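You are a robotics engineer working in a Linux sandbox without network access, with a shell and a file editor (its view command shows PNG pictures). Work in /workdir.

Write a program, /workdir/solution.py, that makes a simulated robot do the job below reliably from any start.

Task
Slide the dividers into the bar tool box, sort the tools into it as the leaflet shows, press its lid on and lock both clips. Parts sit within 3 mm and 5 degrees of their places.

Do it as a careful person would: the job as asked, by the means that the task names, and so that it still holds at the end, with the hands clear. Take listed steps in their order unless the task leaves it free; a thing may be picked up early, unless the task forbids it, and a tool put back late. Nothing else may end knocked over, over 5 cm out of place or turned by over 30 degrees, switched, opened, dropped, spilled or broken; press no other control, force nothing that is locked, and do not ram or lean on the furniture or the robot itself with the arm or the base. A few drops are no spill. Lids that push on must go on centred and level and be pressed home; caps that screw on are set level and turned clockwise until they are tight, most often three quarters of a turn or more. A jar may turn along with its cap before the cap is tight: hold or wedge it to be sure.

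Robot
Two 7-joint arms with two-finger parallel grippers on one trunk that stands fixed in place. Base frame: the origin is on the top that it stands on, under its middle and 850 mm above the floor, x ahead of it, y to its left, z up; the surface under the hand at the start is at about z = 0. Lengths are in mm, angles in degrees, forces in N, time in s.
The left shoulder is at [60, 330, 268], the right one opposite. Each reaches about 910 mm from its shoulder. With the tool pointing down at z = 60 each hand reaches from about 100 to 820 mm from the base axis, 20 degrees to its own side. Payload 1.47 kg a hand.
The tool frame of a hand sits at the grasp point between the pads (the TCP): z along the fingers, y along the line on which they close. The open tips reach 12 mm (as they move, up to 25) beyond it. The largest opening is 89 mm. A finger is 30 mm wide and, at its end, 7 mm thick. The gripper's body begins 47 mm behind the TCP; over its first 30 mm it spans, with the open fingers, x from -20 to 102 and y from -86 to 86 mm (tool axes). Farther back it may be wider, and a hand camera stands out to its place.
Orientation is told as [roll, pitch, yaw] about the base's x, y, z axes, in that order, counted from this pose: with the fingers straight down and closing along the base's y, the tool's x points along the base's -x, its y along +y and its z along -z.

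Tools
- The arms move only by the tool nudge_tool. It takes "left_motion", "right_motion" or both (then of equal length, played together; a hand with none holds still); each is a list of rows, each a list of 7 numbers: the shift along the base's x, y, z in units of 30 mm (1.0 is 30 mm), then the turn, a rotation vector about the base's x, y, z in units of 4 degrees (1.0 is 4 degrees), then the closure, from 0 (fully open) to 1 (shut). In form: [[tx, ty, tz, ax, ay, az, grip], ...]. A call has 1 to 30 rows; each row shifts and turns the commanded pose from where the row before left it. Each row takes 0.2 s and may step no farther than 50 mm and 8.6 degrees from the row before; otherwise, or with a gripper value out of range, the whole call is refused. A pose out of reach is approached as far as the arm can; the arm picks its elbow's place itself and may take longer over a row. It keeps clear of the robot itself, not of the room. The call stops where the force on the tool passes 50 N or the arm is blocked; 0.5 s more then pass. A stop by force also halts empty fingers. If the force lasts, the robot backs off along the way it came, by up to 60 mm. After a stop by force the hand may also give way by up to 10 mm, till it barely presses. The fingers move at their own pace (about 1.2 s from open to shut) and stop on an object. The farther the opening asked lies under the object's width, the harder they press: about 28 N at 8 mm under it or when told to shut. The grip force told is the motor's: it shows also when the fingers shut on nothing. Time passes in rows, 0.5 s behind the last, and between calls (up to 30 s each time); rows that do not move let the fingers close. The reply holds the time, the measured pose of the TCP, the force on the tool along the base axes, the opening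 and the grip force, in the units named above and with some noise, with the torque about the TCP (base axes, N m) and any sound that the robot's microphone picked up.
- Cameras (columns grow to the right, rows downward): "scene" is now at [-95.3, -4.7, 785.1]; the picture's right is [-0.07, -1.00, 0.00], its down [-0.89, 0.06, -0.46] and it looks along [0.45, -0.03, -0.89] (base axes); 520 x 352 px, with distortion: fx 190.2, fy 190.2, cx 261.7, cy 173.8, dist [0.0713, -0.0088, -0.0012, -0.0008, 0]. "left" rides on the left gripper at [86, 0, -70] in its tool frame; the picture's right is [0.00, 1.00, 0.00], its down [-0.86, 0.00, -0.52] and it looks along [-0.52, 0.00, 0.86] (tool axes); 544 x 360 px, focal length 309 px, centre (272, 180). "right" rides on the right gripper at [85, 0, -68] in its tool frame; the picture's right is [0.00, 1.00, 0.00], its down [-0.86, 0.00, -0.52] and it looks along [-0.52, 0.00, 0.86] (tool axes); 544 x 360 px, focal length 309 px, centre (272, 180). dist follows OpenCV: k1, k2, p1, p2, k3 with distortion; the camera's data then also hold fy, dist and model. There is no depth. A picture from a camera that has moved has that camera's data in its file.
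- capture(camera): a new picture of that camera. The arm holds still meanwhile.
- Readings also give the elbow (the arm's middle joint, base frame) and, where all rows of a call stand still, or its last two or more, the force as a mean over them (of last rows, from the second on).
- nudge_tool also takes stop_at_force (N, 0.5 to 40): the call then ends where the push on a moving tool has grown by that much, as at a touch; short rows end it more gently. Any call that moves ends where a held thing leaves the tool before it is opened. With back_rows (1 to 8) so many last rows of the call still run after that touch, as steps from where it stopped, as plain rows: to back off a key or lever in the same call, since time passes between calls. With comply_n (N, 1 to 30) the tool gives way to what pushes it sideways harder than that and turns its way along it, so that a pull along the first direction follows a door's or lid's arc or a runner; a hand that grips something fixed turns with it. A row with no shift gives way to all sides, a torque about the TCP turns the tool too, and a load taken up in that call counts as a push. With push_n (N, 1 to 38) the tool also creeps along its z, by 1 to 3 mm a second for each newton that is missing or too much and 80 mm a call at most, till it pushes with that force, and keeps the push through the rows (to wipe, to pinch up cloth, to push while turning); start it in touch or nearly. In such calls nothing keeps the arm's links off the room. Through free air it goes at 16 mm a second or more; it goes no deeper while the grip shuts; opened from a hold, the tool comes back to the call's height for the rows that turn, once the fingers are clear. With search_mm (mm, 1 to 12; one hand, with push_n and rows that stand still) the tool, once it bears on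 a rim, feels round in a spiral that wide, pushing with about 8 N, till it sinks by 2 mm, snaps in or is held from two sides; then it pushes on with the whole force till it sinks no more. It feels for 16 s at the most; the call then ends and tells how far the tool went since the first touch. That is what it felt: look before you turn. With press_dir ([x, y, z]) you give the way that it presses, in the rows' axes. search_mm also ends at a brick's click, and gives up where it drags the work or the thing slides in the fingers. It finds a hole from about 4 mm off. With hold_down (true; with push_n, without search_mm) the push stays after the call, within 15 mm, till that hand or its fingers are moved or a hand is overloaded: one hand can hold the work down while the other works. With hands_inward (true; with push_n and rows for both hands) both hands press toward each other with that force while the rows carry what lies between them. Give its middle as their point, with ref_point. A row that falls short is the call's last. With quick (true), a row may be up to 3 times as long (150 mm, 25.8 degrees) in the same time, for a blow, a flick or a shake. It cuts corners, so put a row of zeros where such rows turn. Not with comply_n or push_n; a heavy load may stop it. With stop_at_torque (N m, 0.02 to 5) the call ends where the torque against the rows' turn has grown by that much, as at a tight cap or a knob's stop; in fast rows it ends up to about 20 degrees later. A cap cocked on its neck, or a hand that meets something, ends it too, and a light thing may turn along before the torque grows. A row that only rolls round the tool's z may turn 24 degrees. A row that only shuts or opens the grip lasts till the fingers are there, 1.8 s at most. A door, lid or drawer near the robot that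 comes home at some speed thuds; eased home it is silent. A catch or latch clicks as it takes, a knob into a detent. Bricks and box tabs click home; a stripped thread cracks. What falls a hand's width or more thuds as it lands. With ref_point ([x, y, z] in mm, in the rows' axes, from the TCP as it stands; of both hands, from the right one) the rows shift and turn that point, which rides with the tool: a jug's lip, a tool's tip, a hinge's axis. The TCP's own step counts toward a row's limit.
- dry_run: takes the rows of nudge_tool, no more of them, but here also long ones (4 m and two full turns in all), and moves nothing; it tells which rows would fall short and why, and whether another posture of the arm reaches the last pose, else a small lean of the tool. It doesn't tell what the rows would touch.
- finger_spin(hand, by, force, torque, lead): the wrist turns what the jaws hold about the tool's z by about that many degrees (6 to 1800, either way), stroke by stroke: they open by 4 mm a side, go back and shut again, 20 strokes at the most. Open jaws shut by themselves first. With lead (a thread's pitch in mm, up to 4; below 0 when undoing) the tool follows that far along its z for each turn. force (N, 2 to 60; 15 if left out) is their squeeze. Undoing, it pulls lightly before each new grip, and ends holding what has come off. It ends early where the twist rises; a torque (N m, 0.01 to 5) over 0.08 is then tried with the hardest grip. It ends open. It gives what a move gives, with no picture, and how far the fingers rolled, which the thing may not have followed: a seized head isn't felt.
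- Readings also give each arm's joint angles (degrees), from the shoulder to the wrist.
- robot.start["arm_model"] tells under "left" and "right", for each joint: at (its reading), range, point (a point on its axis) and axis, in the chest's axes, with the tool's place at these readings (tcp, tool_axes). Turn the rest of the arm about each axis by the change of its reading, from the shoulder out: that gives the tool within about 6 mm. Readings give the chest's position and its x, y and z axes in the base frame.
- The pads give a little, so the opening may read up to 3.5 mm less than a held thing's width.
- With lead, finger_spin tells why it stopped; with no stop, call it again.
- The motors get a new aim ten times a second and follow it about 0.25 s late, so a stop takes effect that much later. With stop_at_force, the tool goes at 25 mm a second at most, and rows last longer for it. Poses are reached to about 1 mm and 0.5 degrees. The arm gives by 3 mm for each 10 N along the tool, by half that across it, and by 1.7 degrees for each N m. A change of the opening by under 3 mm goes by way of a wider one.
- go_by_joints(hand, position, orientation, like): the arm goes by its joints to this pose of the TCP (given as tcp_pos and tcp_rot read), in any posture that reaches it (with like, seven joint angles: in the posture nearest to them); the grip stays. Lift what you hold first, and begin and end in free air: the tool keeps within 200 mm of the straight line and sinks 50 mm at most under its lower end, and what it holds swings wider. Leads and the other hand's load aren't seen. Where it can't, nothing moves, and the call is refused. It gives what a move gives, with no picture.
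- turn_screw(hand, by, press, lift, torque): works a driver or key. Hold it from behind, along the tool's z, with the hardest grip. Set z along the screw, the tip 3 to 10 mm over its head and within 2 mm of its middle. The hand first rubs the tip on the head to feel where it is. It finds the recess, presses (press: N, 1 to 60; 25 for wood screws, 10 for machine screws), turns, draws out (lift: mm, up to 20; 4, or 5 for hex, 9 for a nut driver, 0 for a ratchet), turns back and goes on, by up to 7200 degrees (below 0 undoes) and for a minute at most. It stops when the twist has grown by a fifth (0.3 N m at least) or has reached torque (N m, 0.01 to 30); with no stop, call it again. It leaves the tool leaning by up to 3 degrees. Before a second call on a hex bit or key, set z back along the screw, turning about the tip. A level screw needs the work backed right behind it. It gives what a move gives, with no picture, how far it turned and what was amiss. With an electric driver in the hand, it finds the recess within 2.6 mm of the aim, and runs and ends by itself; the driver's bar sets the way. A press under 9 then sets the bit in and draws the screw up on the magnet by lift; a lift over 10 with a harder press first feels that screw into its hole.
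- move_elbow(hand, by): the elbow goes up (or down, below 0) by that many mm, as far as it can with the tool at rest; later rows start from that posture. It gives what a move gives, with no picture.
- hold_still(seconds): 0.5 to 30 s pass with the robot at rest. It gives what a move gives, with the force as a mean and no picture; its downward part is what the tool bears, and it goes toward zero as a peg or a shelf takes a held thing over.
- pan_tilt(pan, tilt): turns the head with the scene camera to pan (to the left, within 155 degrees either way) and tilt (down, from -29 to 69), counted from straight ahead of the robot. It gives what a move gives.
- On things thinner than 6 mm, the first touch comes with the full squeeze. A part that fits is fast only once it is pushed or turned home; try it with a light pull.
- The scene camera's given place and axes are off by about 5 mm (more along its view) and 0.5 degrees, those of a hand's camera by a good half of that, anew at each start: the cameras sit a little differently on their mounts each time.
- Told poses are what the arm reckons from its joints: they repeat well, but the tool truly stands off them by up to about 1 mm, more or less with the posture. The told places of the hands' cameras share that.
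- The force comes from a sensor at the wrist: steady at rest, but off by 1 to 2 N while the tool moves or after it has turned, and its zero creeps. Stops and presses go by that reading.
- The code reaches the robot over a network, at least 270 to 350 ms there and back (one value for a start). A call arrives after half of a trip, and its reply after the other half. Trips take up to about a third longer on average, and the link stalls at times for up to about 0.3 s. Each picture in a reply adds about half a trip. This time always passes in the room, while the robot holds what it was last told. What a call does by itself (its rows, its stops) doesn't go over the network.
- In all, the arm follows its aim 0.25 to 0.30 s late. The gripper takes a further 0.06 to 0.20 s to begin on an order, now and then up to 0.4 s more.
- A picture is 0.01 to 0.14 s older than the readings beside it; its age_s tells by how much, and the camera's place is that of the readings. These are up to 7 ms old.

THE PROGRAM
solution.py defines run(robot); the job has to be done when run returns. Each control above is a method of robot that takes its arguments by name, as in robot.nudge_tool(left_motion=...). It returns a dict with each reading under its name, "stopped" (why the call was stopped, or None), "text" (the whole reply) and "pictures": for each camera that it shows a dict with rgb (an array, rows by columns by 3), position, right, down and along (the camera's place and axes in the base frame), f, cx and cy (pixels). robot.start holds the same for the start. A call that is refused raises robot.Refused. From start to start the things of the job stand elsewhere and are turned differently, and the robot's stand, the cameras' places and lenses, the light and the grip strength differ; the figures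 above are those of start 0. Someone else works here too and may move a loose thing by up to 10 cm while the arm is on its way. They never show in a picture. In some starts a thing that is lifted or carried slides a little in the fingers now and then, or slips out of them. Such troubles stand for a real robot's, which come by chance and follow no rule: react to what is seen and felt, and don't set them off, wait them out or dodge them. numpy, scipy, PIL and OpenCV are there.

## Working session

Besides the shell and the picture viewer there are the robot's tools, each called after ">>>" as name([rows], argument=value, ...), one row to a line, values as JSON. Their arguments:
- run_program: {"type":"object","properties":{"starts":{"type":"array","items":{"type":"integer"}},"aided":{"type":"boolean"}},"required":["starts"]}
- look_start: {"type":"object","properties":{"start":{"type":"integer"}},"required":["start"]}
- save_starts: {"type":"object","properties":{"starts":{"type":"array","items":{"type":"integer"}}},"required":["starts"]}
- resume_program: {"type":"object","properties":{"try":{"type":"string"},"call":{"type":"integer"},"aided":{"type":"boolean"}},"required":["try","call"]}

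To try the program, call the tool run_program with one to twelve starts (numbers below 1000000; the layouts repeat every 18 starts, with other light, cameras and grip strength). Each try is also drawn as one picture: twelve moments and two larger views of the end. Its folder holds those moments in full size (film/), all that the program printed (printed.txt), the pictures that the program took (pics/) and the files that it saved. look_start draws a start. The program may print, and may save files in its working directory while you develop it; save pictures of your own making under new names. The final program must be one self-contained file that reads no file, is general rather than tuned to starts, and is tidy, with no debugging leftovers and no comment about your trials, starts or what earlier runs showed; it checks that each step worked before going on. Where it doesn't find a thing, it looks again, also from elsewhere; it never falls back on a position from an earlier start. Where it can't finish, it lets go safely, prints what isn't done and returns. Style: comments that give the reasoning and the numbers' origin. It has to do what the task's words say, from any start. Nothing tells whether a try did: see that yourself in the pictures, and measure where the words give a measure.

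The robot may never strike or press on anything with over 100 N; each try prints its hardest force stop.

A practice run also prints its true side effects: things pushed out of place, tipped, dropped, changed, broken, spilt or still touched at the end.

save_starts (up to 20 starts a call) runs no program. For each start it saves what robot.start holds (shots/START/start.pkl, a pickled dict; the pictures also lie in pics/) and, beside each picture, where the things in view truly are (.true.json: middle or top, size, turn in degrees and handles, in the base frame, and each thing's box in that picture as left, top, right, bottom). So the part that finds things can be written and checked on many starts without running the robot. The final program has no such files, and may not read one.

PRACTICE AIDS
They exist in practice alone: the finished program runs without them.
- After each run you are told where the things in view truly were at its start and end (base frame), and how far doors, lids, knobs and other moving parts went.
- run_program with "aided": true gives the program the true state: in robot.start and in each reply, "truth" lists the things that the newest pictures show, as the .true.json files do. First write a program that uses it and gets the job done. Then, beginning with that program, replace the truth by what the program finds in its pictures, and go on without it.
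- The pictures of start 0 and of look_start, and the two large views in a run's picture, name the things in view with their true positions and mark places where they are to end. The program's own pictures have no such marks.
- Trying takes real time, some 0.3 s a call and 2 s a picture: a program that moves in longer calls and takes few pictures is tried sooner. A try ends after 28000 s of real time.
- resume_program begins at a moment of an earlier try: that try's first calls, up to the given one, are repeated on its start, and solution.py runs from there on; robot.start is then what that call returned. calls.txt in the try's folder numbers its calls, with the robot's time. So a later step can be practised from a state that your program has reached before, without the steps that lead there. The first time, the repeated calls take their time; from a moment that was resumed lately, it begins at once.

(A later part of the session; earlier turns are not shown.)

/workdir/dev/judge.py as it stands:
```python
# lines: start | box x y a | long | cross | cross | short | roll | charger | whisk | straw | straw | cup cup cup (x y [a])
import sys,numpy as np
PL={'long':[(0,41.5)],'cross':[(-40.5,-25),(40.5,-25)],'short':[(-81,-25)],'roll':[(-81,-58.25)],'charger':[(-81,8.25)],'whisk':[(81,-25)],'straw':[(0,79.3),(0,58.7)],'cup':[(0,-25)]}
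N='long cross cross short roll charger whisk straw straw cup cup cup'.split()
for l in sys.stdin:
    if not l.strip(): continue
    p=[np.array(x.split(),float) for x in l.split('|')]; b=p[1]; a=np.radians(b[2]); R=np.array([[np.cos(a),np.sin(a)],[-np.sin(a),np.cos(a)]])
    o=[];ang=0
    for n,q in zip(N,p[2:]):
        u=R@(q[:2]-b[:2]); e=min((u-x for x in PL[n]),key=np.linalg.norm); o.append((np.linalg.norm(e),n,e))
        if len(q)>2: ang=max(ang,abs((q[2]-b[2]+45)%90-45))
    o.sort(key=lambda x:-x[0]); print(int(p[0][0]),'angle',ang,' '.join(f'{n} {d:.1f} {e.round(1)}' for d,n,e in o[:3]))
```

>>> run_program(starts=[200,201,202,203,204,205,206,207,208,209,210,211])

```text
start 200: the program ran to its end; ended at 1424 s after 633 calls; force stops 0; side effects: none; picture: runs/047_start200/film.png
truly, at the start (base frame, mm): bar tool box middle [310.0, -167.0, 43.0], turned -84.0 degrees; long divider middle [357.0, 286.0, 34.0], turned 1.0 degrees; cross divider middle [432.0, 247.0, 34.0], turned 1.0 degrees; cross divider middle [282.0, 245.0, 34.0], turned 1.0 degrees; short divider middle [262.0, 205.0, 34.0], turned 1.0 degrees; sticker roll middle [146.0, 170.0, 20.0], turned -56.0 degrees; spare charger middle [101.0, -58.0, 29.0], turned -84.0 degrees; cased whisk middle [377.0, 183.0, 59.0], turned 7.0 degrees; straw bundle middle [326.0, -348.0, 15.0], turned -1.0 degrees; straw bundle middle [312.0, -385.0, 15.0], turned -1.0 degrees; small measuring cup middle [273.0, 53.0, 30.0], turned 41.0 degrees; small measuring cup middle [477.0, 52.0, 30.0], turned -110.0 degrees; small measuring cup middle [507.0, -116.0, 24.0], turned 1.0 degrees; tool box lid middle [316.0, -505.0, 24.0], turned -1.0 degrees; left lid clip middle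 [295.0, -29.0, 58.0], turned to 149.5 degrees (shut 0.0, open 150.0); right lid clip middle [325.0, -304.0, 58.0], turned to 149.5 degrees (shut 0.0, open 150.0)
truly, at the end (base frame, mm): bar tool box middle [312.0, -173.0, 43.0], turned -85.0 degrees; long divider middle [354.0, -168.0, 32.0], turned 95.0 degrees; cross divider middle [284.0, -134.0, 32.0], turned 6.0 degrees; cross divider middle [291.0, -215.0, 32.0], turned 6.0 degrees; short divider middle [280.0, -95.0, 32.0], turned -85.0 degrees; sticker roll middle [248.0, -98.0, 24.0], turned -20.0 degrees; spare charger middle [313.0, -91.0, 33.0], turned -85.0 degrees; cased whisk middle [294.0, -256.0, 31.0], turned -85.0 degrees; straw bundle middle [372.0, -167.0, 13.0], turned 95.0 degrees; straw bundle middle [392.0, -165.0, 13.0], turned 95.0 degrees; small measuring cup middle [287.0, -175.0, 56.0], turned -135.0 degrees; small measuring cup middle [287.0, -174.0, 28.0], turned -160.0 degrees; small measuring cup middle [287.0, -175.0, 42.0], turned -109.0 degrees; tool box lid middle [312.0, -173.0, 97.0], turned 95.0 degrees; right lid clip middle [324.0, -301.0, 85.0], turned to -0.0 degrees (shut 0.0, open 150.0); right tool tray middle [317.0, -469.0, 5.0], turned -91.0 degrees
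truly, parts that move: left lid clip turns from 0 (shut) to 150 (open) degrees: 149.5 at the start, -0 to 150 on the way, -0 at the end; right lid clip turns from 0 (shut) to 150 (open) degrees: 149.5 at the start, -0 to 150 on the way, -0 at the end
cup 1: it was not where it had been seen
The box is packed, shut and locked.

start 201: the program ran to its end; ended at 1110 s after 516 calls; force stops 0; side effects: none; picture: runs/047_start201/film.png
truly, at the start (base frame, mm): bar tool box middle [309.0, -175.0, 43.0], turned -176.0 degrees; long divider middle [345.0, 271.0, 34.0], turned 0.0 degrees; cross divider middle [420.0, 231.0, 34.0], turned 0.0 degrees; cross divider middle [270.0, 231.0, 34.0], turned 0.0 degrees; short divider middle [250.0, 191.0, 34.0], turned 0.0 degrees; sticker roll middle [270.0, 137.0, 26.0], turned -90.0 degrees; spare charger middle [233.0, 364.0, 29.0], turned -30.0 degrees; cased whisk middle [437.0, 137.0, 59.0], turned 158.0 degrees; straw bundle middle [342.0, -348.0, 15.0], turned -11.0 degrees; straw bundle middle [321.0, -383.0, 15.0], turned -11.0 degrees; small measuring cup middle [223.0, 47.0, 30.0], turned -72.0 degrees; small measuring cup middle [371.0, -4.0, 24.0], turned -60.0 degrees; small measuring cup middle [466.0, 35.0, 30.0], turned 135.0 degrees; tool box lid middle [305.0, -502.0, 24.0], turned -11.0 degrees; left lid clip middle [448.0, -164.0, 58.0], turned to 149.6 degrees (shut 0.0, open 150.0); left tool tray middle [345.0, 155.0, 10.0], turned -90.0 degrees
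truly, at the end (base frame, mm): bar tool box middle [312.0, -169.0, 43.0], turned -175.0 degrees; long divider middle [317.0, -210.0, 32.0], turned 5.0 degrees; cross divider middle [351.0, -141.0, 32.0], turned -85.0 degrees; cross divider middle [270.0, -148.0, 32.0], turned -85.0 degrees; short divider middle [391.0, -137.0, 32.0], turned 5.0 degrees; sticker roll middle [388.0, -105.0, 24.0], turned -82.0 degrees; spare charger middle [393.0, -169.0, 33.0], turned -176.0 degrees; cased whisk middle [228.0, -151.0, 31.0], turned 5.0 degrees; straw bundle middle [316.0, -228.0, 13.0], turned 4.0 degrees; straw bundle middle [318.0, -248.0, 13.0], turned 4.0 degrees; small measuring cup middle [310.0, -143.0, 42.0], turned -13.0 degrees; small measuring cup middle [310.0, -143.0, 56.0], turned -165.0 degrees; small measuring cup middle [309.0, -143.0, 28.0], turned -176.0 degrees; tool box lid middle [312.0, -169.0, 97.0], turned 5.0 degrees; right tool tray middle [311.0, -467.0, 5.0], turned -101.0 degrees; water pitcher lid middle [616.0, 388.0, 288.0], turned -111.0 degrees
truly, parts that move: left lid clip turns from 0 (shut) to 150 (open) degrees: 149.6 at the start, -0 to 150 on the way, -0 at the end; right lid clip turns from 0 (shut) to 150 (open) degrees: 149.6 at the start, -0 to 150 on the way, -0 at the end; left bench drawer slides from 0 (shut) to 340 (open) mm: 0 at the start, 0 to 0 on the way, 0 at the end
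The box is packed, shut and locked.

start 202: the program ran to its end; ended at 981 s after 441 calls; force stops 0; side effects: none; picture: runs/047_start202/film.png
truly, at the start (base frame, mm): bar tool box middle [317.0, -15.0, 43.0], turned 91.0 degrees; long divider middle [345.0, 421.0, 34.0], turned 0.0 degrees; cross divider middle [420.0, 381.0, 34.0], turned 0.0 degrees; cross divider middle [270.0, 381.0, 34.0], turned 0.0 degrees; short divider middle [250.0, 341.0, 34.0], turned 0.0 degrees; sticker roll middle [368.0, 536.0, 20.0], turned -54.0 degrees; spare charger middle [451.0, 216.0, 35.0], turned -39.0 degrees; cased whisk middle [262.0, 536.0, 53.0], turned -115.0 degrees; straw bundle middle [310.0, -202.0, 15.0], turned 0.0 degrees; straw bundle middle [296.0, -240.0, 15.0], turned 0.0 degrees; small measuring cup middle [233.0, 256.0, 30.0], turned 5.0 degrees; small measuring cup middle [70.0, 82.0, 24.0], turned -75.0 degrees; small measuring cup middle [485.0, 74.0, 24.0], turned 111.0 degrees; tool box lid middle [301.0, -360.0, 24.0], turned 0.0 degrees; left lid clip middle [318.0, -154.0, 58.0], turned to 149.6 degrees (shut 0.0, open 150.0); tool box leaflet middle [644.0, 45.0, 133.0], turned -91.0 degrees
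truly, at the end (base frame, mm): bar tool box middle [323.0, -19.0, 43.0], turned 91.0 degrees; long divider middle [282.0, -20.0, 32.0], turned -90.0 degrees; cross divider middle [348.0, -59.0, 32.0], turned 1.0 degrees; cross divider middle [347.0, 22.0, 32.0], turned -179.0 degrees; short divider middle [349.0, -100.0, 32.0], turned -89.0 degrees; sticker roll middle [382.0, -100.0, 24.0], turned 143.0 degrees; spare charger middle [317.0, -100.0, 33.0], turned -89.0 degrees; cased whisk middle [348.0, 62.0, 31.0], turned -90.0 degrees; straw bundle middle [262.0, -19.0, 13.0], turned 91.0 degrees; straw bundle middle [243.0, -21.0, 13.0], turned 91.0 degrees; small measuring cup middle [349.0, -18.0, 28.0], turned 95.0 degrees; small measuring cup middle [349.0, -18.0, 56.0], turned -38.0 degrees; small measuring cup middle [349.0, -19.0, 42.0], turned 167.0 degrees; tool box lid middle [323.0, -19.0, 97.0], turned 91.0 degrees; water pitcher lid middle [616.0, 538.0, 288.0], turned -111.0 degrees
truly, parts that move: left lid clip turns from 0 (shut) to 150 (open) degrees: 149.6 at the start, -0 to 150 on the way, -0 at the end; right lid clip turns from 0 (shut) to 150 (open) degrees: 149.6 at the start, -0 to 150 on the way, -0 at the end; middle bench drawer slides from 0 (shut) to 340 (open) mm: 0 at the start, 0 to 0 on the way, 0 at the end
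The box is packed, shut and locked.

start 203: the program ran to its end; ended at 1146 s after 522 calls; force stops 0; side effects: none; picture: runs/047_start203/film.png
truly, at the start (base frame, mm): bar tool box middle [358.0, -161.0, 43.0], turned -95.0 degrees; long divider middle [345.0, 271.0, 34.0], turned 0.0 degrees; cross divider middle [420.0, 231.0, 34.0], turned 0.0 degrees; cross divider middle [270.0, 231.0, 34.0], turned 0.0 degrees; short divider middle [250.0, 191.0, 34.0], turned 0.0 degrees; sticker roll middle [79.0, -128.0, 20.0], turned -57.0 degrees; spare charger middle [502.0, -154.0, 29.0], turned 119.0 degrees; cased whisk middle [568.0, 166.0, 53.0], turned -149.0 degrees; straw bundle middle [339.0, -355.0, 15.0], turned 3.0 degrees; straw bundle middle [327.0, -394.0, 15.0], turned 3.0 degrees; small measuring cup middle [109.0, 60.0, 24.0], turned -146.0 degrees; small measuring cup middle [316.0, 360.0, 24.0], turned -93.0 degrees; small measuring cup middle [462.0, 36.0, 30.0], turned -40.0 degrees; tool box lid middle [340.0, -514.0, 24.0], turned 3.0 degrees; left lid clip middle [370.0, -23.0, 58.0], turned to 149.6 degrees (shut 0.0, open 150.0); right lid clip middle [346.0, -299.0, 58.0], turned to 149.6 degrees (shut 0.0, open 150.0)
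truly, at the end (base frame, mm): bar tool box middle [359.0, -164.0, 43.0], turned -96.0 degrees; long divider middle [400.0, -168.0, 32.0], turned 84.0 degrees; cross divider middle [339.0, -121.0, 32.0], turned -6.0 degrees; cross divider middle [329.0, -201.0, 32.0], turned -6.0 degrees; short divider middle [343.0, -81.0, 32.0], turned -96.0 degrees; sticker roll middle [309.0, -76.0, 24.0], turned 150.0 degrees; spare charger middle [376.0, -84.0, 33.0], turned 83.0 degrees; cased whisk middle [326.0, -241.0, 31.0], turned -96.0 degrees; straw bundle middle [419.0, -170.0, 13.0], turned 84.0 degrees; straw bundle middle [438.0, -174.0, 13.0], turned 84.0 degrees; small measuring cup middle [335.0, -160.0, 42.0], turned -97.0 degrees; small measuring cup middle [334.0, -160.0, 56.0], turned -172.0 degrees; small measuring cup middle [335.0, -161.0, 28.0], turned -28.0 degrees; tool box lid middle [359.0, -164.0, 97.0], turned 84.0 degrees; right lid clip middle [345.0, -292.0, 85.0], turned to -0.0 degrees (shut 0.0, open 150.0); right tool tray middle [338.0, -478.0, 5.0], turned -87.0 degrees
truly, parts that move: left lid clip turns from 0 (shut) to 150 (open) degrees: 149.6 at the start, -0 to 150 on the way, -0 at the end; right lid clip turns from 0 (shut) to 150 (open) degrees: 149.6 at the start, -0 to 150 on the way, -0 at the end
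short divider: it slipped out of the right hand
The box is packed, shut and locked.

start 204: the program ran to its end; ended at 1271 s after 579 calls; force stops 0; side effects: none; picture: runs/047_start204/film.png
truly, at the start (base frame, mm): bar tool box middle [356.0, -80.0, 43.0], turned -15.0 degrees; long divider middle [345.0, 371.0, 34.0], turned 0.0 degrees; cross divider middle [420.0, 331.0, 34.0], turned 0.0 degrees; cross divider middle [270.0, 331.0, 34.0], turned 0.0 degrees; short divider middle [250.0, 291.0, 34.0], turned 0.0 degrees; sticker roll middle [350.0, 276.0, 26.0], turned -2.0 degrees; spare charger middle [316.0, 89.0, 29.0], turned 60.0 degrees; cased whisk middle [568.0, 266.0, 53.0], turned 127.0 degrees; straw bundle middle [350.0, -247.0, 15.0], turned -1.0 degrees; straw bundle middle [335.0, -285.0, 15.0], turned -1.0 degrees; small measuring cup middle [220.0, 96.0, 24.0], turned 177.0 degrees; small measuring cup middle [125.0, 123.0, 24.0], turned 35.0 degrees; small measuring cup middle [470.0, 147.0, 30.0], turned -166.0 degrees; tool box lid middle [339.0, -405.0, 24.0], turned -1.0 degrees; right lid clip middle [490.0, -116.0, 58.0], turned to 149.6 degrees (shut 0.0, open 150.0); tool box leaflet middle [624.0, -13.0, 133.0], turned -90.0 degrees
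truly, at the end (base frame, mm): bar tool box middle [357.0, -78.0, 43.0], turned -13.0 degrees; long divider middle [367.0, -38.0, 32.0], turned -14.0 degrees; cross divider middle [312.0, -93.0, 32.0], turned -103.0 degrees; cross divider middle [391.0, -111.0, 32.0], turned -103.0 degrees; short divider middle [273.0, -84.0, 32.0], turned 167.0 degrees; sticker roll middle [265.0, -116.0, 24.0], turned -36.0 degrees; spare charger middle [280.0, -52.0, 33.0], turned -13.0 degrees; cased whisk middle [431.0, -122.0, 31.0], turned 166.0 degrees; straw bundle middle [373.0, -22.0, 13.0], turned -13.0 degrees; straw bundle middle [374.0, -1.0, 13.0], turned -13.0 degrees; small measuring cup middle [351.0, -103.0, 42.0], turned 19.0 degrees; small measuring cup middle [351.0, -104.0, 56.0], turned 76.0 degrees; small measuring cup middle [350.0, -103.0, 28.0], turned 17.0 degrees; tool box lid middle [357.0, -78.0, 97.0], turned -14.0 degrees; water pitcher lid middle [616.0, 488.0, 288.0], turned -111.0 degrees
truly, parts that move: right lid clip turns from 0 (shut) to 150 (open) degrees: 149.6 at the start, -0 to 150 on the way, -0 at the end; left lid clip turns from 0 (shut) to 150 (open) degrees: 149.6 at the start, -0 to 150 on the way, -0 at the end; middle bench drawer slides from 0 (shut) to 340 (open) mm: 0 at the start, 0 to 0 on the way, 0 at the end
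short divider: it slipped out of the right hand
short divider: it is not to be seen near its place
short divider: the fingers closed to 0.0 mm instead of 54.3
The box is packed, shut and locked.

start 205: the program ran to its end; ended at 1062 s after 465 calls; force stops 0; side effects: none; picture: runs/047_start205/film.png
truly, at the start (base frame, mm): bar tool box middle [259.0, -118.0, 43.0], turned 179.0 degrees; long divider middle [345.0, 371.0, 34.0], turned 0.0 degrees; cross divider middle [420.0, 331.0, 34.0], turned 0.0 degrees; cross divider middle [270.0, 331.0, 34.0], turned 0.0 degrees; short divider middle [250.0, 291.0, 34.0], turned 0.0 degrees; sticker roll middle [352.0, 467.0, 20.0], turned -120.0 degrees; spare charger middle [541.0, 241.0, 29.0], turned 157.0 degrees; cased whisk middle [388.0, 184.0, 59.0], turned 93.0 degrees; straw bundle middle [358.0, -257.0, 15.0], turned 1.0 degrees; straw bundle middle [345.0, -295.0, 15.0], turned 1.0 degrees; small measuring cup middle [98.0, 150.0, 24.0], turned 124.0 degrees; small measuring cup middle [288.0, 50.0, 24.0], turned 112.0 degrees; small measuring cup middle [485.0, -78.0, 24.0], turned 94.0 degrees; tool box lid middle [353.0, -415.0, 24.0], turned 1.0 degrees; left lid clip middle [398.0, -120.0, 58.0], turned to 149.6 degrees (shut 0.0, open 150.0); left tool tray middle [345.0, 255.0, 10.0], turned -90.0 degrees
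truly, at the end (base frame, mm): bar tool box middle [282.0, -108.0, 43.0], turned 165.0 degrees; long divider middle [272.0, -149.0, 32.0], turned -15.0 degrees; cross divider middle [327.0, -95.0, 32.0], turned -104.0 degrees; cross divider middle [249.0, -75.0, 32.0], turned -104.0 degrees; short divider middle [366.0, -105.0, 32.0], turned 165.0 degrees; sticker roll middle [375.0, -72.0, 24.0], turned 61.0 degrees; spare charger middle [359.0, -136.0, 33.0], turned 165.0 degrees; cased whisk middle [209.0, -63.0, 31.0], turned 165.0 degrees; straw bundle middle [268.0, -165.0, 14.0], turned 164.0 degrees; straw bundle middle [261.0, -186.0, 13.0], turned 165.0 degrees; small measuring cup middle [290.0, -84.0, 42.0], turned 165.0 degrees; small measuring cup middle [289.0, -84.0, 56.0], turned 7.0 degrees; small measuring cup middle [290.0, -83.0, 28.0], turned 43.0 degrees; tool box lid middle [282.0, -108.0, 97.0], turned -15.0 degrees; water pitcher lid middle [616.0, 488.0, 288.0], turned -111.0 degrees
truly, parts that move: left lid clip turns from 0 (shut) to 150 (open) degrees: 149.6 at the start, -0 to 150 on the way, -0 at the end; right lid clip turns from 0 (shut) to 150 (open) degrees: 149.6 at the start, -0 to 150 on the way, -0 at the end; middle bench drawer slides from 0 (shut) to 340 (open) mm: 0 at the start, 0 to 0 on the way, 0 at the end
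The box is packed, shut and locked.

start 206: the program ran to its end; ended at 1210 s after 541 calls; force stops 0; side effects: none; picture: runs/047_start206/film.png
truly, at the start (base frame, mm): bar tool box middle [246.0, -59.0, 43.0], turned 146.0 degrees; long divider middle [345.0, 371.0, 34.0], turned 0.0 degrees; cross divider middle [420.0, 331.0, 34.0], turned 0.0 degrees; cross divider middle [270.0, 331.0, 34.0], turned 0.0 degrees; short divider middle [250.0, 291.0, 34.0], turned 0.0 degrees; sticker roll middle [238.0, 480.0, 20.0], turned -94.0 degrees; spare charger middle [312.0, 147.0, 35.0], turned 11.0 degrees; cased whisk middle [542.0, 285.0, 53.0], turned -155.0 degrees; straw bundle middle [353.0, -253.0, 15.0], turned 0.0 degrees; straw bundle middle [339.0, -291.0, 15.0], turned 0.0 degrees; small measuring cup middle [224.0, 157.0, 30.0], turned 18.0 degrees; small measuring cup middle [458.0, 148.0, 30.0], turned 15.0 degrees; small measuring cup middle [230.0, 243.0, 30.0], turned 111.0 degrees; tool box lid middle [345.0, -411.0, 24.0], turned 0.0 degrees; left lid clip middle [361.0, -137.0, 58.0], turned to 149.6 degrees (shut 0.0, open 150.0); water pitcher lid middle [616.0, 488.0, 288.0], turned -111.0 degrees
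truly, at the end (base frame, mm): bar tool box middle [253.0, -61.0, 43.0], turned 146.0 degrees; long divider middle [230.0, -96.0, 32.0], turned -34.0 degrees; cross divider middle [300.0, -64.0, 32.0], turned -123.0 degrees; cross divider middle [233.0, -18.0, 32.0], turned -123.0 degrees; short divider middle [333.0, -86.0, 32.0], turned -34.0 degrees; sticker roll middle [353.0, -58.0, 24.0], turned 18.0 degrees; spare charger middle [316.0, -113.0, 33.0], turned -34.0 degrees; cased whisk middle [201.0, 4.0, 31.0], turned -34.0 degrees; straw bundle middle [219.0, -111.0, 13.0], turned 146.0 degrees; straw bundle middle [207.0, -126.0, 13.0], turned -34.0 degrees; small measuring cup middle [267.0, -40.0, 42.0], turned -87.0 degrees; small measuring cup middle [267.0, -41.0, 56.0], turned -57.0 degrees; small measuring cup middle [267.0, -39.0, 28.0], turned 123.0 degrees; tool box lid middle [253.0, -61.0, 97.0], turned -34.0 degrees; water pitcher lid middle [616.0, 488.0, 288.0], turned -111.0 degrees
truly, parts that move: left lid clip turns from 0 (shut) to 150 (open) degrees: 149.6 at the start, -0 to 150 on the way, -0 at the end; right lid clip turns from 0 (shut) to 150 (open) degrees: 149.6 at the start, -0 to 150 on the way, -0 at the end; left bench drawer slides from 0 (shut) to 340 (open) mm: 0 at the start, 0 to 0 on the way, 0 at the end
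The box is packed, shut and locked.

start 207: the program ran to its end; ended at 1060 s after 472 calls; force stops 0; side effects: none; picture: runs/047_start207/film.png
truly, at the start (base frame, mm): bar tool box middle [379.0, -60.0, 43.0], turned 18.0 degrees; long divider middle [364.0, 355.0, 34.0], turned -3.0 degrees; cross divider middle [437.0, 311.0, 34.0], turned -3.0 degrees; cross divider middle [287.0, 319.0, 34.0], turned -3.0 degrees; short divider middle [265.0, 281.0, 34.0], turned -3.0 degrees; sticker roll middle [22.0, 197.0, 20.0], turned -141.0 degrees; spare charger middle [353.0, 444.0, 29.0], turned 155.0 degrees; cased whisk middle [135.0, 104.0, 53.0], turned -67.0 degrees; straw bundle middle [385.0, -243.0, 15.0], turned -2.0 degrees; straw bundle middle [370.0, -280.0, 15.0], turned -2.0 degrees; small measuring cup middle [248.0, 147.0, 30.0], turned -113.0 degrees; small measuring cup middle [343.0, 142.0, 30.0], turned -88.0 degrees; small measuring cup middle [444.0, 224.0, 30.0], turned -150.0 degrees; tool box lid middle [373.0, -400.0, 24.0], turned -2.0 degrees; water pitcher lid middle [616.0, 488.0, 288.0], turned -111.0 degrees; right lid clip middle [511.0, -17.0, 58.0], turned to 149.6 degrees (shut 0.0, open 150.0)
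truly, at the end (base frame, mm): bar tool box middle [383.0, -66.0, 43.0], turned 18.0 degrees; long divider middle [369.0, -27.0, 32.0], turned 18.0 degrees; cross divider middle [352.0, -103.0, 32.0], turned -71.0 degrees; cross divider middle [429.0, -78.0, 32.0], turned 109.0 degrees; short divider middle [313.0, -115.0, 32.0], turned 18.0 degrees; sticker roll middle [324.0, -147.0, 24.0], turned 3.0 degrees; spare charger middle [304.0, -84.0, 33.0], turned -162.0 degrees; cased whisk middle [466.0, -64.0, 31.0], turned -165.0 degrees; straw bundle middle [365.0, -11.0, 13.0], turned 18.0 degrees; straw bundle middle [358.0, 9.0, 13.0], turned 17.0 degrees; small measuring cup middle [391.0, -92.0, 42.0], turned -112.0 degrees; small measuring cup middle [391.0, -91.0, 56.0], turned -124.0 degrees; small measuring cup middle [391.0, -91.0, 28.0], turned 173.0 degrees; tool box lid middle [383.0, -66.0, 97.0], turned 18.0 degrees; water pitcher lid middle [616.0, 488.0, 288.0], turned -111.0 degrees
truly, parts that move: right lid clip turns from 0 (shut) to 150 (open) degrees: 149.6 at the start, -0 to 150 on the way, -0 at the end; left lid clip turns from 0 (shut) to 150 (open) degrees: 149.6 at the start, -0 to 150 on the way, -0 at the end; middle bench drawer slides from 0 (shut) to 340 (open) mm: 0 at the start, 0 to 0 on the way, 0 at the end
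sticker roll: it was not where it had been seen
The box is packed, shut and locked.

start 208: the program ran to its end; ended at 1138 s after 505 calls; force stops 0; side effects: none; picture: runs/047_start208/film.png
truly, at the start (base frame, mm): bar tool box middle [289.0, -200.0, 43.0], turned 170.0 degrees; long divider middle [295.0, 271.0, 34.0], turned 0.0 degrees; cross divider middle [370.0, 231.0, 34.0], turned 0.0 degrees; cross divider middle [220.0, 231.0, 34.0], turned 0.0 degrees; short divider middle [200.0, 191.0, 34.0], turned 0.0 degrees; sticker roll middle [497.0, 170.0, 20.0], turned -169.0 degrees; spare charger middle [274.0, -26.0, 29.0], turned 142.0 degrees; cased whisk middle [400.0, 145.0, 59.0], turned -90.0 degrees; straw bundle middle [296.0, -356.0, 15.0], turned 0.0 degrees; straw bundle middle [283.0, -394.0, 15.0], turned 0.0 degrees; small measuring cup middle [191.0, 90.0, 30.0], turned -159.0 degrees; small measuring cup middle [6.0, 149.0, 24.0], turned 7.0 degrees; small measuring cup middle [324.0, 353.0, 24.0], turned -84.0 degrees; tool box lid middle [289.0, -514.0, 24.0], turned 0.0 degrees; left lid clip middle [425.0, -225.0, 58.0], turned to 149.6 degrees (shut 0.0, open 150.0); tool box leaflet middle [593.0, -134.0, 133.0], turned -89.0 degrees
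truly, at the end (base frame, mm): bar tool box middle [285.0, -202.0, 43.0], turned 167.0 degrees; long divider middle [276.0, -242.0, 32.0], turned -13.0 degrees; cross divider middle [330.0, -187.0, 32.0], turned -103.0 degrees; cross divider middle [251.0, -169.0, 32.0], turned 77.0 degrees; short divider middle [370.0, -195.0, 32.0], turned -13.0 degrees; sticker roll middle [377.0, -164.0, 24.0], turned 105.0 degrees; spare charger middle [362.0, -229.0, 33.0], turned 167.0 degrees; cased whisk middle [211.0, -159.0, 31.0], turned 167.0 degrees; straw bundle middle [273.0, -261.0, 13.0], turned 167.0 degrees; straw bundle middle [267.0, -280.0, 13.0], turned 167.0 degrees; small measuring cup middle [290.0, -179.0, 42.0], turned -117.0 degrees; small measuring cup middle [290.0, -179.0, 56.0], turned 139.0 degrees; small measuring cup middle [290.0, -179.0, 28.0], turned 50.0 degrees; tool box lid middle [285.0, -202.0, 97.0], turned -13.0 degrees; water pitcher lid middle [566.0, 388.0, 288.0], turned -111.0 degrees; right tool tray middle [289.0, -478.0, 5.0], turned -90.0 degrees
truly, parts that move: left lid clip turns from 0 (shut) to 150 (open) degrees: 149.6 at the start, -0 to 150 on the way, -0 at the end; right lid clip turns from 0 (shut) to 150 (open) degrees: 149.6 at the start, -0 to 150 on the way, -0 at the end
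cup 1: it was not where it had been seen
The box is packed, shut and locked.

start 209: the program ran to its end; ended at 1176 s after 533 calls; force stops 0; side effects: none; picture: runs/047_start209/film.png
truly, at the start (base frame, mm): bar tool box middle [217.0, -91.0, 43.0], turned -96.0 degrees; long divider middle [307.0, 336.0, 34.0], turned 1.0 degrees; cross divider middle [383.0, 298.0, 34.0], turned 1.0 degrees; cross divider middle [233.0, 294.0, 34.0], turned 1.0 degrees; short divider middle [214.0, 254.0, 34.0], turned 1.0 degrees; sticker roll middle [110.0, 206.0, 20.0], turned 0.0 degrees; spare charger middle [388.0, 136.0, 35.0], turned 149.0 degrees; cased whisk middle [400.0, -48.0, 53.0], turned -71.0 degrees; straw bundle middle [285.0, -302.0, 15.0], turned 2.0 degrees; straw bundle middle [272.0, -340.0, 15.0], turned 2.0 degrees; small measuring cup middle [228.0, 114.0, 30.0], turned 14.0 degrees; small measuring cup middle [434.0, 245.0, 30.0], turned 74.0 degrees; small measuring cup middle [313.0, 124.0, 30.0], turned -128.0 degrees; tool box lid middle [282.0, -460.0, 24.0], turned 2.0 degrees; right lid clip middle [203.0, -229.0, 58.0], turned to 149.6 degrees (shut 0.0, open 150.0); left lid clip middle [230.0, 47.0, 58.0], turned to 149.6 degrees (shut 0.0, open 150.0)
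truly, at the end (base frame, mm): bar tool box middle [217.0, -88.0, 43.0], turned -97.0 degrees; long divider middle [259.0, -92.0, 32.0], turned -97.0 degrees; cross divider middle [197.0, -45.0, 32.0], turned -6.0 degrees; cross divider middle [188.0, -126.0, 32.0], turned -6.0 degrees; short divider middle [202.0, -6.0, 32.0], turned -97.0 degrees; sticker roll middle [170.0, 0.0, 24.0], turned 103.0 degrees; spare charger middle [236.0, -9.0, 33.0], turned 83.0 degrees; cased whisk middle [184.0, -165.0, 31.0], turned -96.0 degrees; straw bundle middle [275.0, -94.0, 13.0], turned 84.0 degrees; straw bundle middle [297.0, -97.0, 13.0], turned 83.0 degrees; small measuring cup middle [193.0, -84.0, 42.0], turned 8.0 degrees; small measuring cup middle [194.0, -84.0, 56.0], turned -4.0 degrees; small measuring cup middle [193.0, -84.0, 28.0], turned 99.0 degrees; tool box lid middle [217.0, -88.0, 97.0], turned 83.0 degrees; water pitcher lid middle [566.0, 438.0, 288.0], turned -111.0 degrees; right tool tray middle [280.0, -424.0, 5.0], turned -88.0 degrees
truly, parts that move: right lid clip turns from 0 (shut) to 150 (open) degrees: 149.6 at the start, -0 to 150 on the way, -0 at the end; left lid clip turns from 0 (shut) to 150 (open) degrees: 149.6 at the start, -0 to 150 on the way, -0 at the end
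whisk: the fingers did not get down to it
The box is packed, shut and locked.

start 210: the program ran to its end; ended at 1114 s after 498 calls; force stops 0; side effects: none; picture: runs/047_start210/film.png
truly, at the start (base frame, mm): bar tool box middle [394.0, -154.0, 43.0], turned -80.0 degrees; long divider middle [345.0, 271.0, 34.0], turned 0.0 degrees; cross divider middle [420.0, 231.0, 34.0], turned 0.0 degrees; cross divider middle [270.0, 231.0, 34.0], turned 0.0 degrees; short divider middle [250.0, 191.0, 34.0], turned 0.0 degrees; sticker roll middle [317.0, 65.0, 26.0], turned -56.0 degrees; spare charger middle [40.0, 131.0, 29.0], turned 57.0 degrees; cased whisk middle [425.0, 169.0, 59.0], turned -155.0 degrees; straw bundle middle [338.0, -352.0, 15.0], turned -3.0 degrees; straw bundle middle [322.0, -389.0, 15.0], turned -3.0 degrees; small measuring cup middle [153.0, -69.0, 24.0], turned 131.0 degrees; small measuring cup middle [224.0, 64.0, 30.0], turned 79.0 degrees; small measuring cup middle [574.0, 205.0, 24.0], turned 114.0 degrees; tool box lid middle [323.0, -509.0, 24.0], turned -3.0 degrees; right lid clip middle [418.0, -291.0, 58.0], turned to 149.6 degrees (shut 0.0, open 150.0); tool box leaflet middle [634.0, -166.0, 133.0], turned -90.0 degrees
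truly, at the end (base frame, mm): bar tool box middle [394.0, -150.0, 43.0], turned -81.0 degrees; long divider middle [435.0, -142.0, 32.0], turned 99.0 degrees; cross divider middle [363.0, -113.0, 32.0], turned 10.0 degrees; cross divider middle [376.0, -193.0, 32.0], turned 10.0 degrees; short divider middle [356.0, -74.0, 32.0], turned 99.0 degrees; sticker roll middle [324.0, -79.0, 24.0], turned -155.0 degrees; spare charger middle [389.0, -68.0, 33.0], turned -81.0 degrees; cased whisk middle [383.0, -232.0, 31.0], turned 99.0 degrees; straw bundle middle [452.0, -139.0, 13.0], turned 100.0 degrees; straw bundle middle [473.0, -137.0, 13.0], turned -81.0 degrees; small measuring cup middle [370.0, -154.0, 56.0], turned 123.0 degrees; small measuring cup middle [370.0, -154.0, 42.0], turned 106.0 degrees; small measuring cup middle [371.0, -153.0, 28.0], turned -3.0 degrees; tool box lid middle [394.0, -150.0, 97.0], turned 99.0 degrees; right tool tray middle [325.0, -473.0, 5.0], turned -93.0 degrees; water pitcher lid middle [616.0, 388.0, 288.0], turned -111.0 degrees
truly, parts that move: right lid clip turns from 0 (shut) to 150 (open) degrees: 149.6 at the start, -0 to 150 on the way, -0 at the end; left lid clip turns from 0 (shut) to 150 (open) degrees: 149.6 at the start, -0 to 150 on the way, -0 at the end
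The box is packed, shut and locked.

start 211: the program ran to its end; ended at 1182 s after 546 calls; force stops 0; side effects: none; picture: runs/047_start211/film.png
truly, at the start (base frame, mm): bar tool box middle [317.0, -60.0, 43.0], turned -89.0 degrees; long divider middle [295.0, 371.0, 34.0], turned 0.0 degrees; cross divider middle [370.0, 331.0, 34.0], turned 0.0 degrees; cross divider middle [220.0, 331.0, 34.0], turned 0.0 degrees; short divider middle [200.0, 291.0, 34.0], turned 0.0 degrees; sticker roll middle [192.0, 170.0, 26.0], turned -158.0 degrees; spare charger middle [422.0, 140.0, 35.0], turned -36.0 degrees; cased whisk middle [233.0, 453.0, 53.0], turned -135.0 degrees; straw bundle middle [288.0, -239.0, 15.0], turned 2.0 degrees; straw bundle middle [275.0, -277.0, 15.0], turned 2.0 degrees; small measuring cup middle [36.0, 140.0, 24.0], turned -154.0 degrees; small measuring cup middle [285.0, 157.0, 30.0], turned -85.0 degrees; small measuring cup middle [116.0, 32.0, 24.0], turned 13.0 degrees; tool box lid middle [284.0, -397.0, 24.0], turned 2.0 degrees; tool box leaflet middle [584.0, -75.0, 133.0], turned -86.0 degrees; right lid clip middle [320.0, -199.0, 58.0], turned to 149.5 degrees (shut 0.0, open 150.0)
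truly, at the end (base frame, mm): bar tool box middle [321.0, -58.0, 43.0], turned -90.0 degrees; long divider middle [363.0, -58.0, 32.0], turned -90.0 degrees; cross divider middle [297.0, -18.0, 32.0], turned 0.0 degrees; cross divider middle [296.0, -99.0, 32.0], turned 0.0 degrees; short divider middle [296.0, 24.0, 32.0], turned -90.0 degrees; sticker roll middle [263.0, 24.0, 24.0], turned -143.0 degrees; spare charger middle [331.0, 24.0, 33.0], turned -90.0 degrees; cased whisk middle [297.0, -140.0, 31.0], turned 90.0 degrees; straw bundle middle [380.0, -58.0, 13.0], turned 90.0 degrees; straw bundle middle [401.0, -57.0, 13.0], turned 90.0 degrees; small measuring cup middle [296.0, -59.0, 56.0], turned 167.0 degrees; small measuring cup middle [297.0, -58.0, 28.0], turned 101.0 degrees; small measuring cup middle [297.0, -58.0, 42.0], turned -64.0 degrees; tool box lid middle [321.0, -58.0, 97.0], turned 90.0 degrees; water pitcher lid middle [566.0, 488.0, 288.0], turned -111.0 degrees; water pitcher middle [549.0, 494.0, 150.0], turned -111.0 degrees
truly, parts that move: right lid clip turns from 0 (shut) to 150 (open) degrees: 149.5 at the start, -0 to 150 on the way, -0 at the end; left lid clip turns from 0 (shut) to 150 (open) degrees: 149.5 at the start, -0 to 150 on the way, -0 at the end; middle bench drawer slides from 0 (shut) to 340 (open) mm: 0 at the start, 0 to 0 on the way, 0 at the end; left bench drawer slides from 0 (shut) to 340 (open) mm: 0 at the start, 0 to 0 on the way, 0 at the end
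cup 1: it was not where it had been seen
cup 2: it slipped out of the left hand
lid: it slipped out of the right hand
The box is packed, shut and locked.
```

```bash
cd /workdir/dev && python3 judge.py <<'E'
200|312 -173 -85|354 -168 95|284 -134 6|291 -215 6|280 -95 -85|248 -98|313 -91 -85|294 -256 -85|372 -167 95|392 -165 95|287 -175|287 -174|287 -175
201|312 -169 -175|317 -210 5|351 -141 -85|270 -148 -85|391 -137 5|388 -105|393 -169 -176|228 -151 5|316 -228 4|318 -248 4|310 -143|310 -143|309 -143
202|323 -19 91|282 -20 -90|348 -59 1|347 22 -179|349 -100 -89|382 -100|317 -100 -89|348 62 -90|262 -19 91|243 -21 91|349 -18|349 -18|349 -19
203|359 -164 -96|400 -168 84|339 -121 -6|329 -201 -6|343 -81 -96|309 -76|376 -84 83|326 -241 -96|419 -170 84|438 -174 84|335 -160|334 -160|335 -161
204|357 -78 -13.5|367 -38 -14|312 -93 -103|391 -111 -103|273 -84 167|265 -116|280 -52 -13|431 -122 166|373 -22 -13|374 -1 -13|351 -103|351 -104|350 -103
205|282 -108 165|272 -149 -15|327 -95 -104|249 -75 -104|366 -105 165|375 -72|359 -136 165|209 -63 165|268 -165 164|261 -186 165|290 -84|289 -84|290 -83
206|253 -61 146|230 -96 -34|300 -64 -123|233 -18 -123|333 -86 -34|353 -58|316 -113 -34|201 4 -34|219 -111 146|207 -126 -34|267 -40|267 -41|267 -39
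207|383 -66 18|369 -27 18|352 -103 -71|429 -78 109|313 -115 18|324 -147|304 -84 -162|466 -64 -165|365 -11 18|358 9 17|391 -92|391 -91|391 -91
208|285 -202 167|276 -242 -13|330 -187 -103|251 -169 77|370 -195 -13|377 -164|362 -229 167|211 -159 167|273 -261 167|267 -280 167|290 -179|290 -179|290 -179
209|217 -88 -97|259 -92 -97|197 -45 -6|188 -126 -6|202 -6 -97|170 0|236 -9 83|184 -165 -96|275 -94 84|297 -97 83|193 -84|194 -84|193 -84
210|394 -150 -81|435 -142 99|363 -113 10|376 -193 10|356 -74 99|324 -79|389 -68 -81|383 -232 99|452 -139 100|473 -137 -81|370 -154|370 -154|371 -153
211|321 -58 -90|363 -58 -90|297 -18 0|296 -99 0|296 24 -90|263 24|331 24 -90|297 -140 90|380 -58 90|401 -57 90|296 -59|297 -58|297 -58
E
```

```text
200 angle 1.0 straw 1.8 [-0.7  1.6] long 1.5 [-1.3  0.8] straw 1.5 [-1.   1.1]
201 angle 1.0 long 1.4 [-1.4 -0.2] cup 1.4 [ 0.7 -1.2] straw 1.2 [1.2 0.4]
202 angle 1.0 straw 2.5 [1.1 2.3] whisk 1.5 [-0.4 -1.4] roll 1.2 [-1.   0.7]
203 angle 1.0 straw 1.7 [1.7 0.3] cup 1.6 [-1.5  0.7] straw 1.6 [-0.3  1.6]
204 angle 0.5 straw 2.5 [ 2.5 -0.5] cup 1.7 [ 0.2 -1.7] straw 1.5 [-1.4 -0.5]
205 angle 1.0 cup 1.8 [-1.3 -1.2] cross 1.7 [-0.1  1.7] cup 1.5 [-1.5 -0.3]
206 angle 1.0 straw 1.8 [1.8 0.3] straw 1.8 [0.2 1.8] whisk 1.6 [-1.5  0.2]
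207 angle 3.0 cup 2.2 [-0.4 -2.2] whisk 1.9 [-1.4  1.3] long 1.3 [-1.3 -0.1]
208 angle 0 straw 2.2 [-1.6  1.5] cup 1.5 [0.3 1.5] cup 1.5 [0.3 1.5]
209 angle 1.0 cup 2.0 [-1.2  1.7] whisk 1.7 [-0.6  1.6] straw 1.5 [-0.8  1.2]
210 angle 1.0 whisk 2.2 [-1.7  1.3] cup 1.9 [-0.6  1.8] straw 1.8 [-1.8  0.3]
211 angle 0 charger 2.0 [-1.   1.8] whisk 1.4 [1. 1.] straw 1.2 [-1.   0.7]
```

View /workdir/runs/047_start211/film.png

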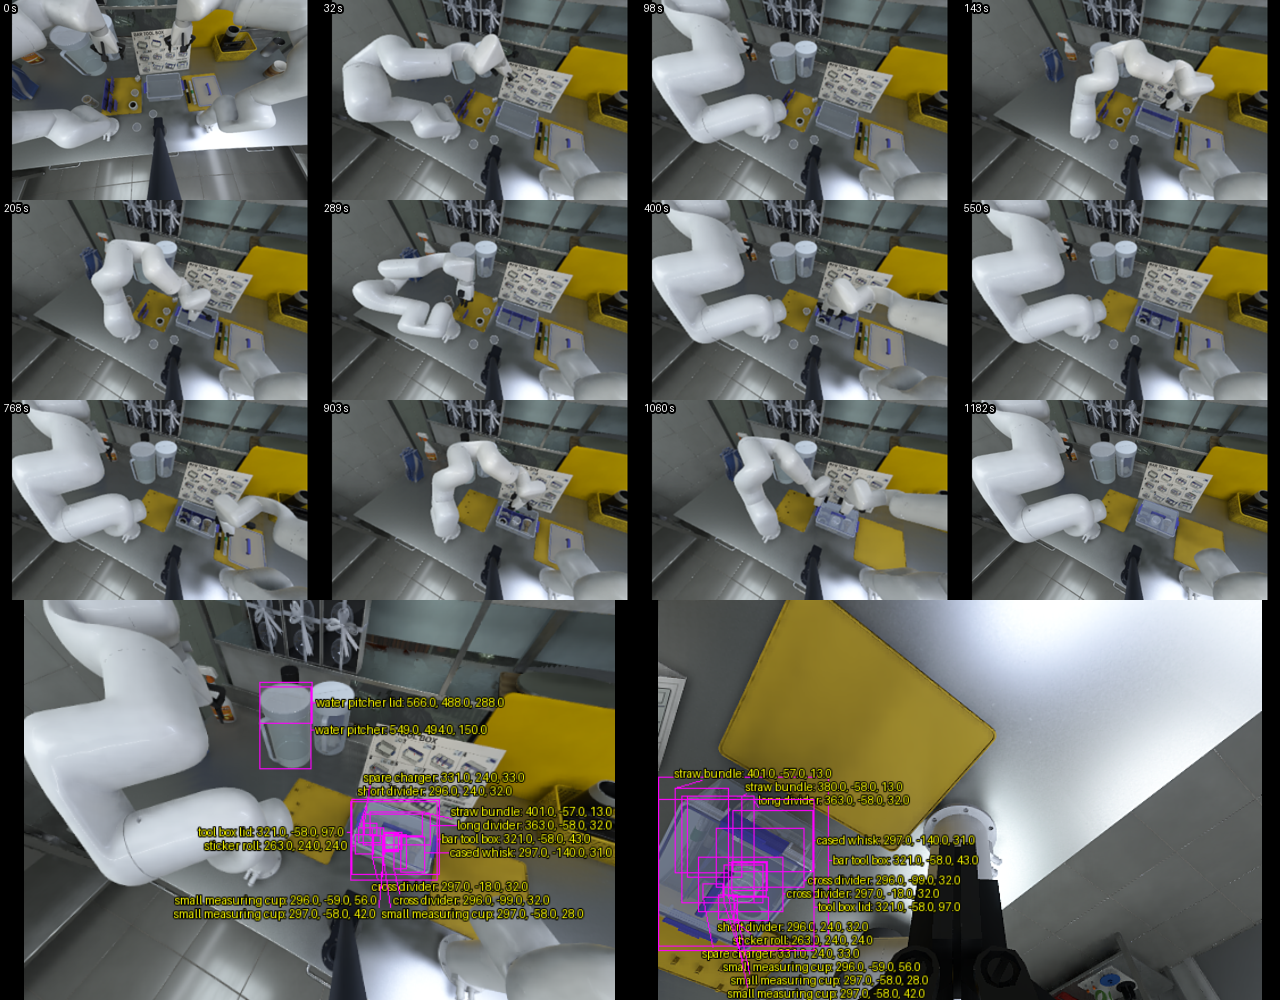

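```bash
cd /workdir/dev; md5sum ../solution.py bak46/solution.py
```

```text
32438ae2157212663bb2dc25aa23327c  ../solution.py
32438ae2157212663bb2dc25aa23327c  bak46/solution.py
```

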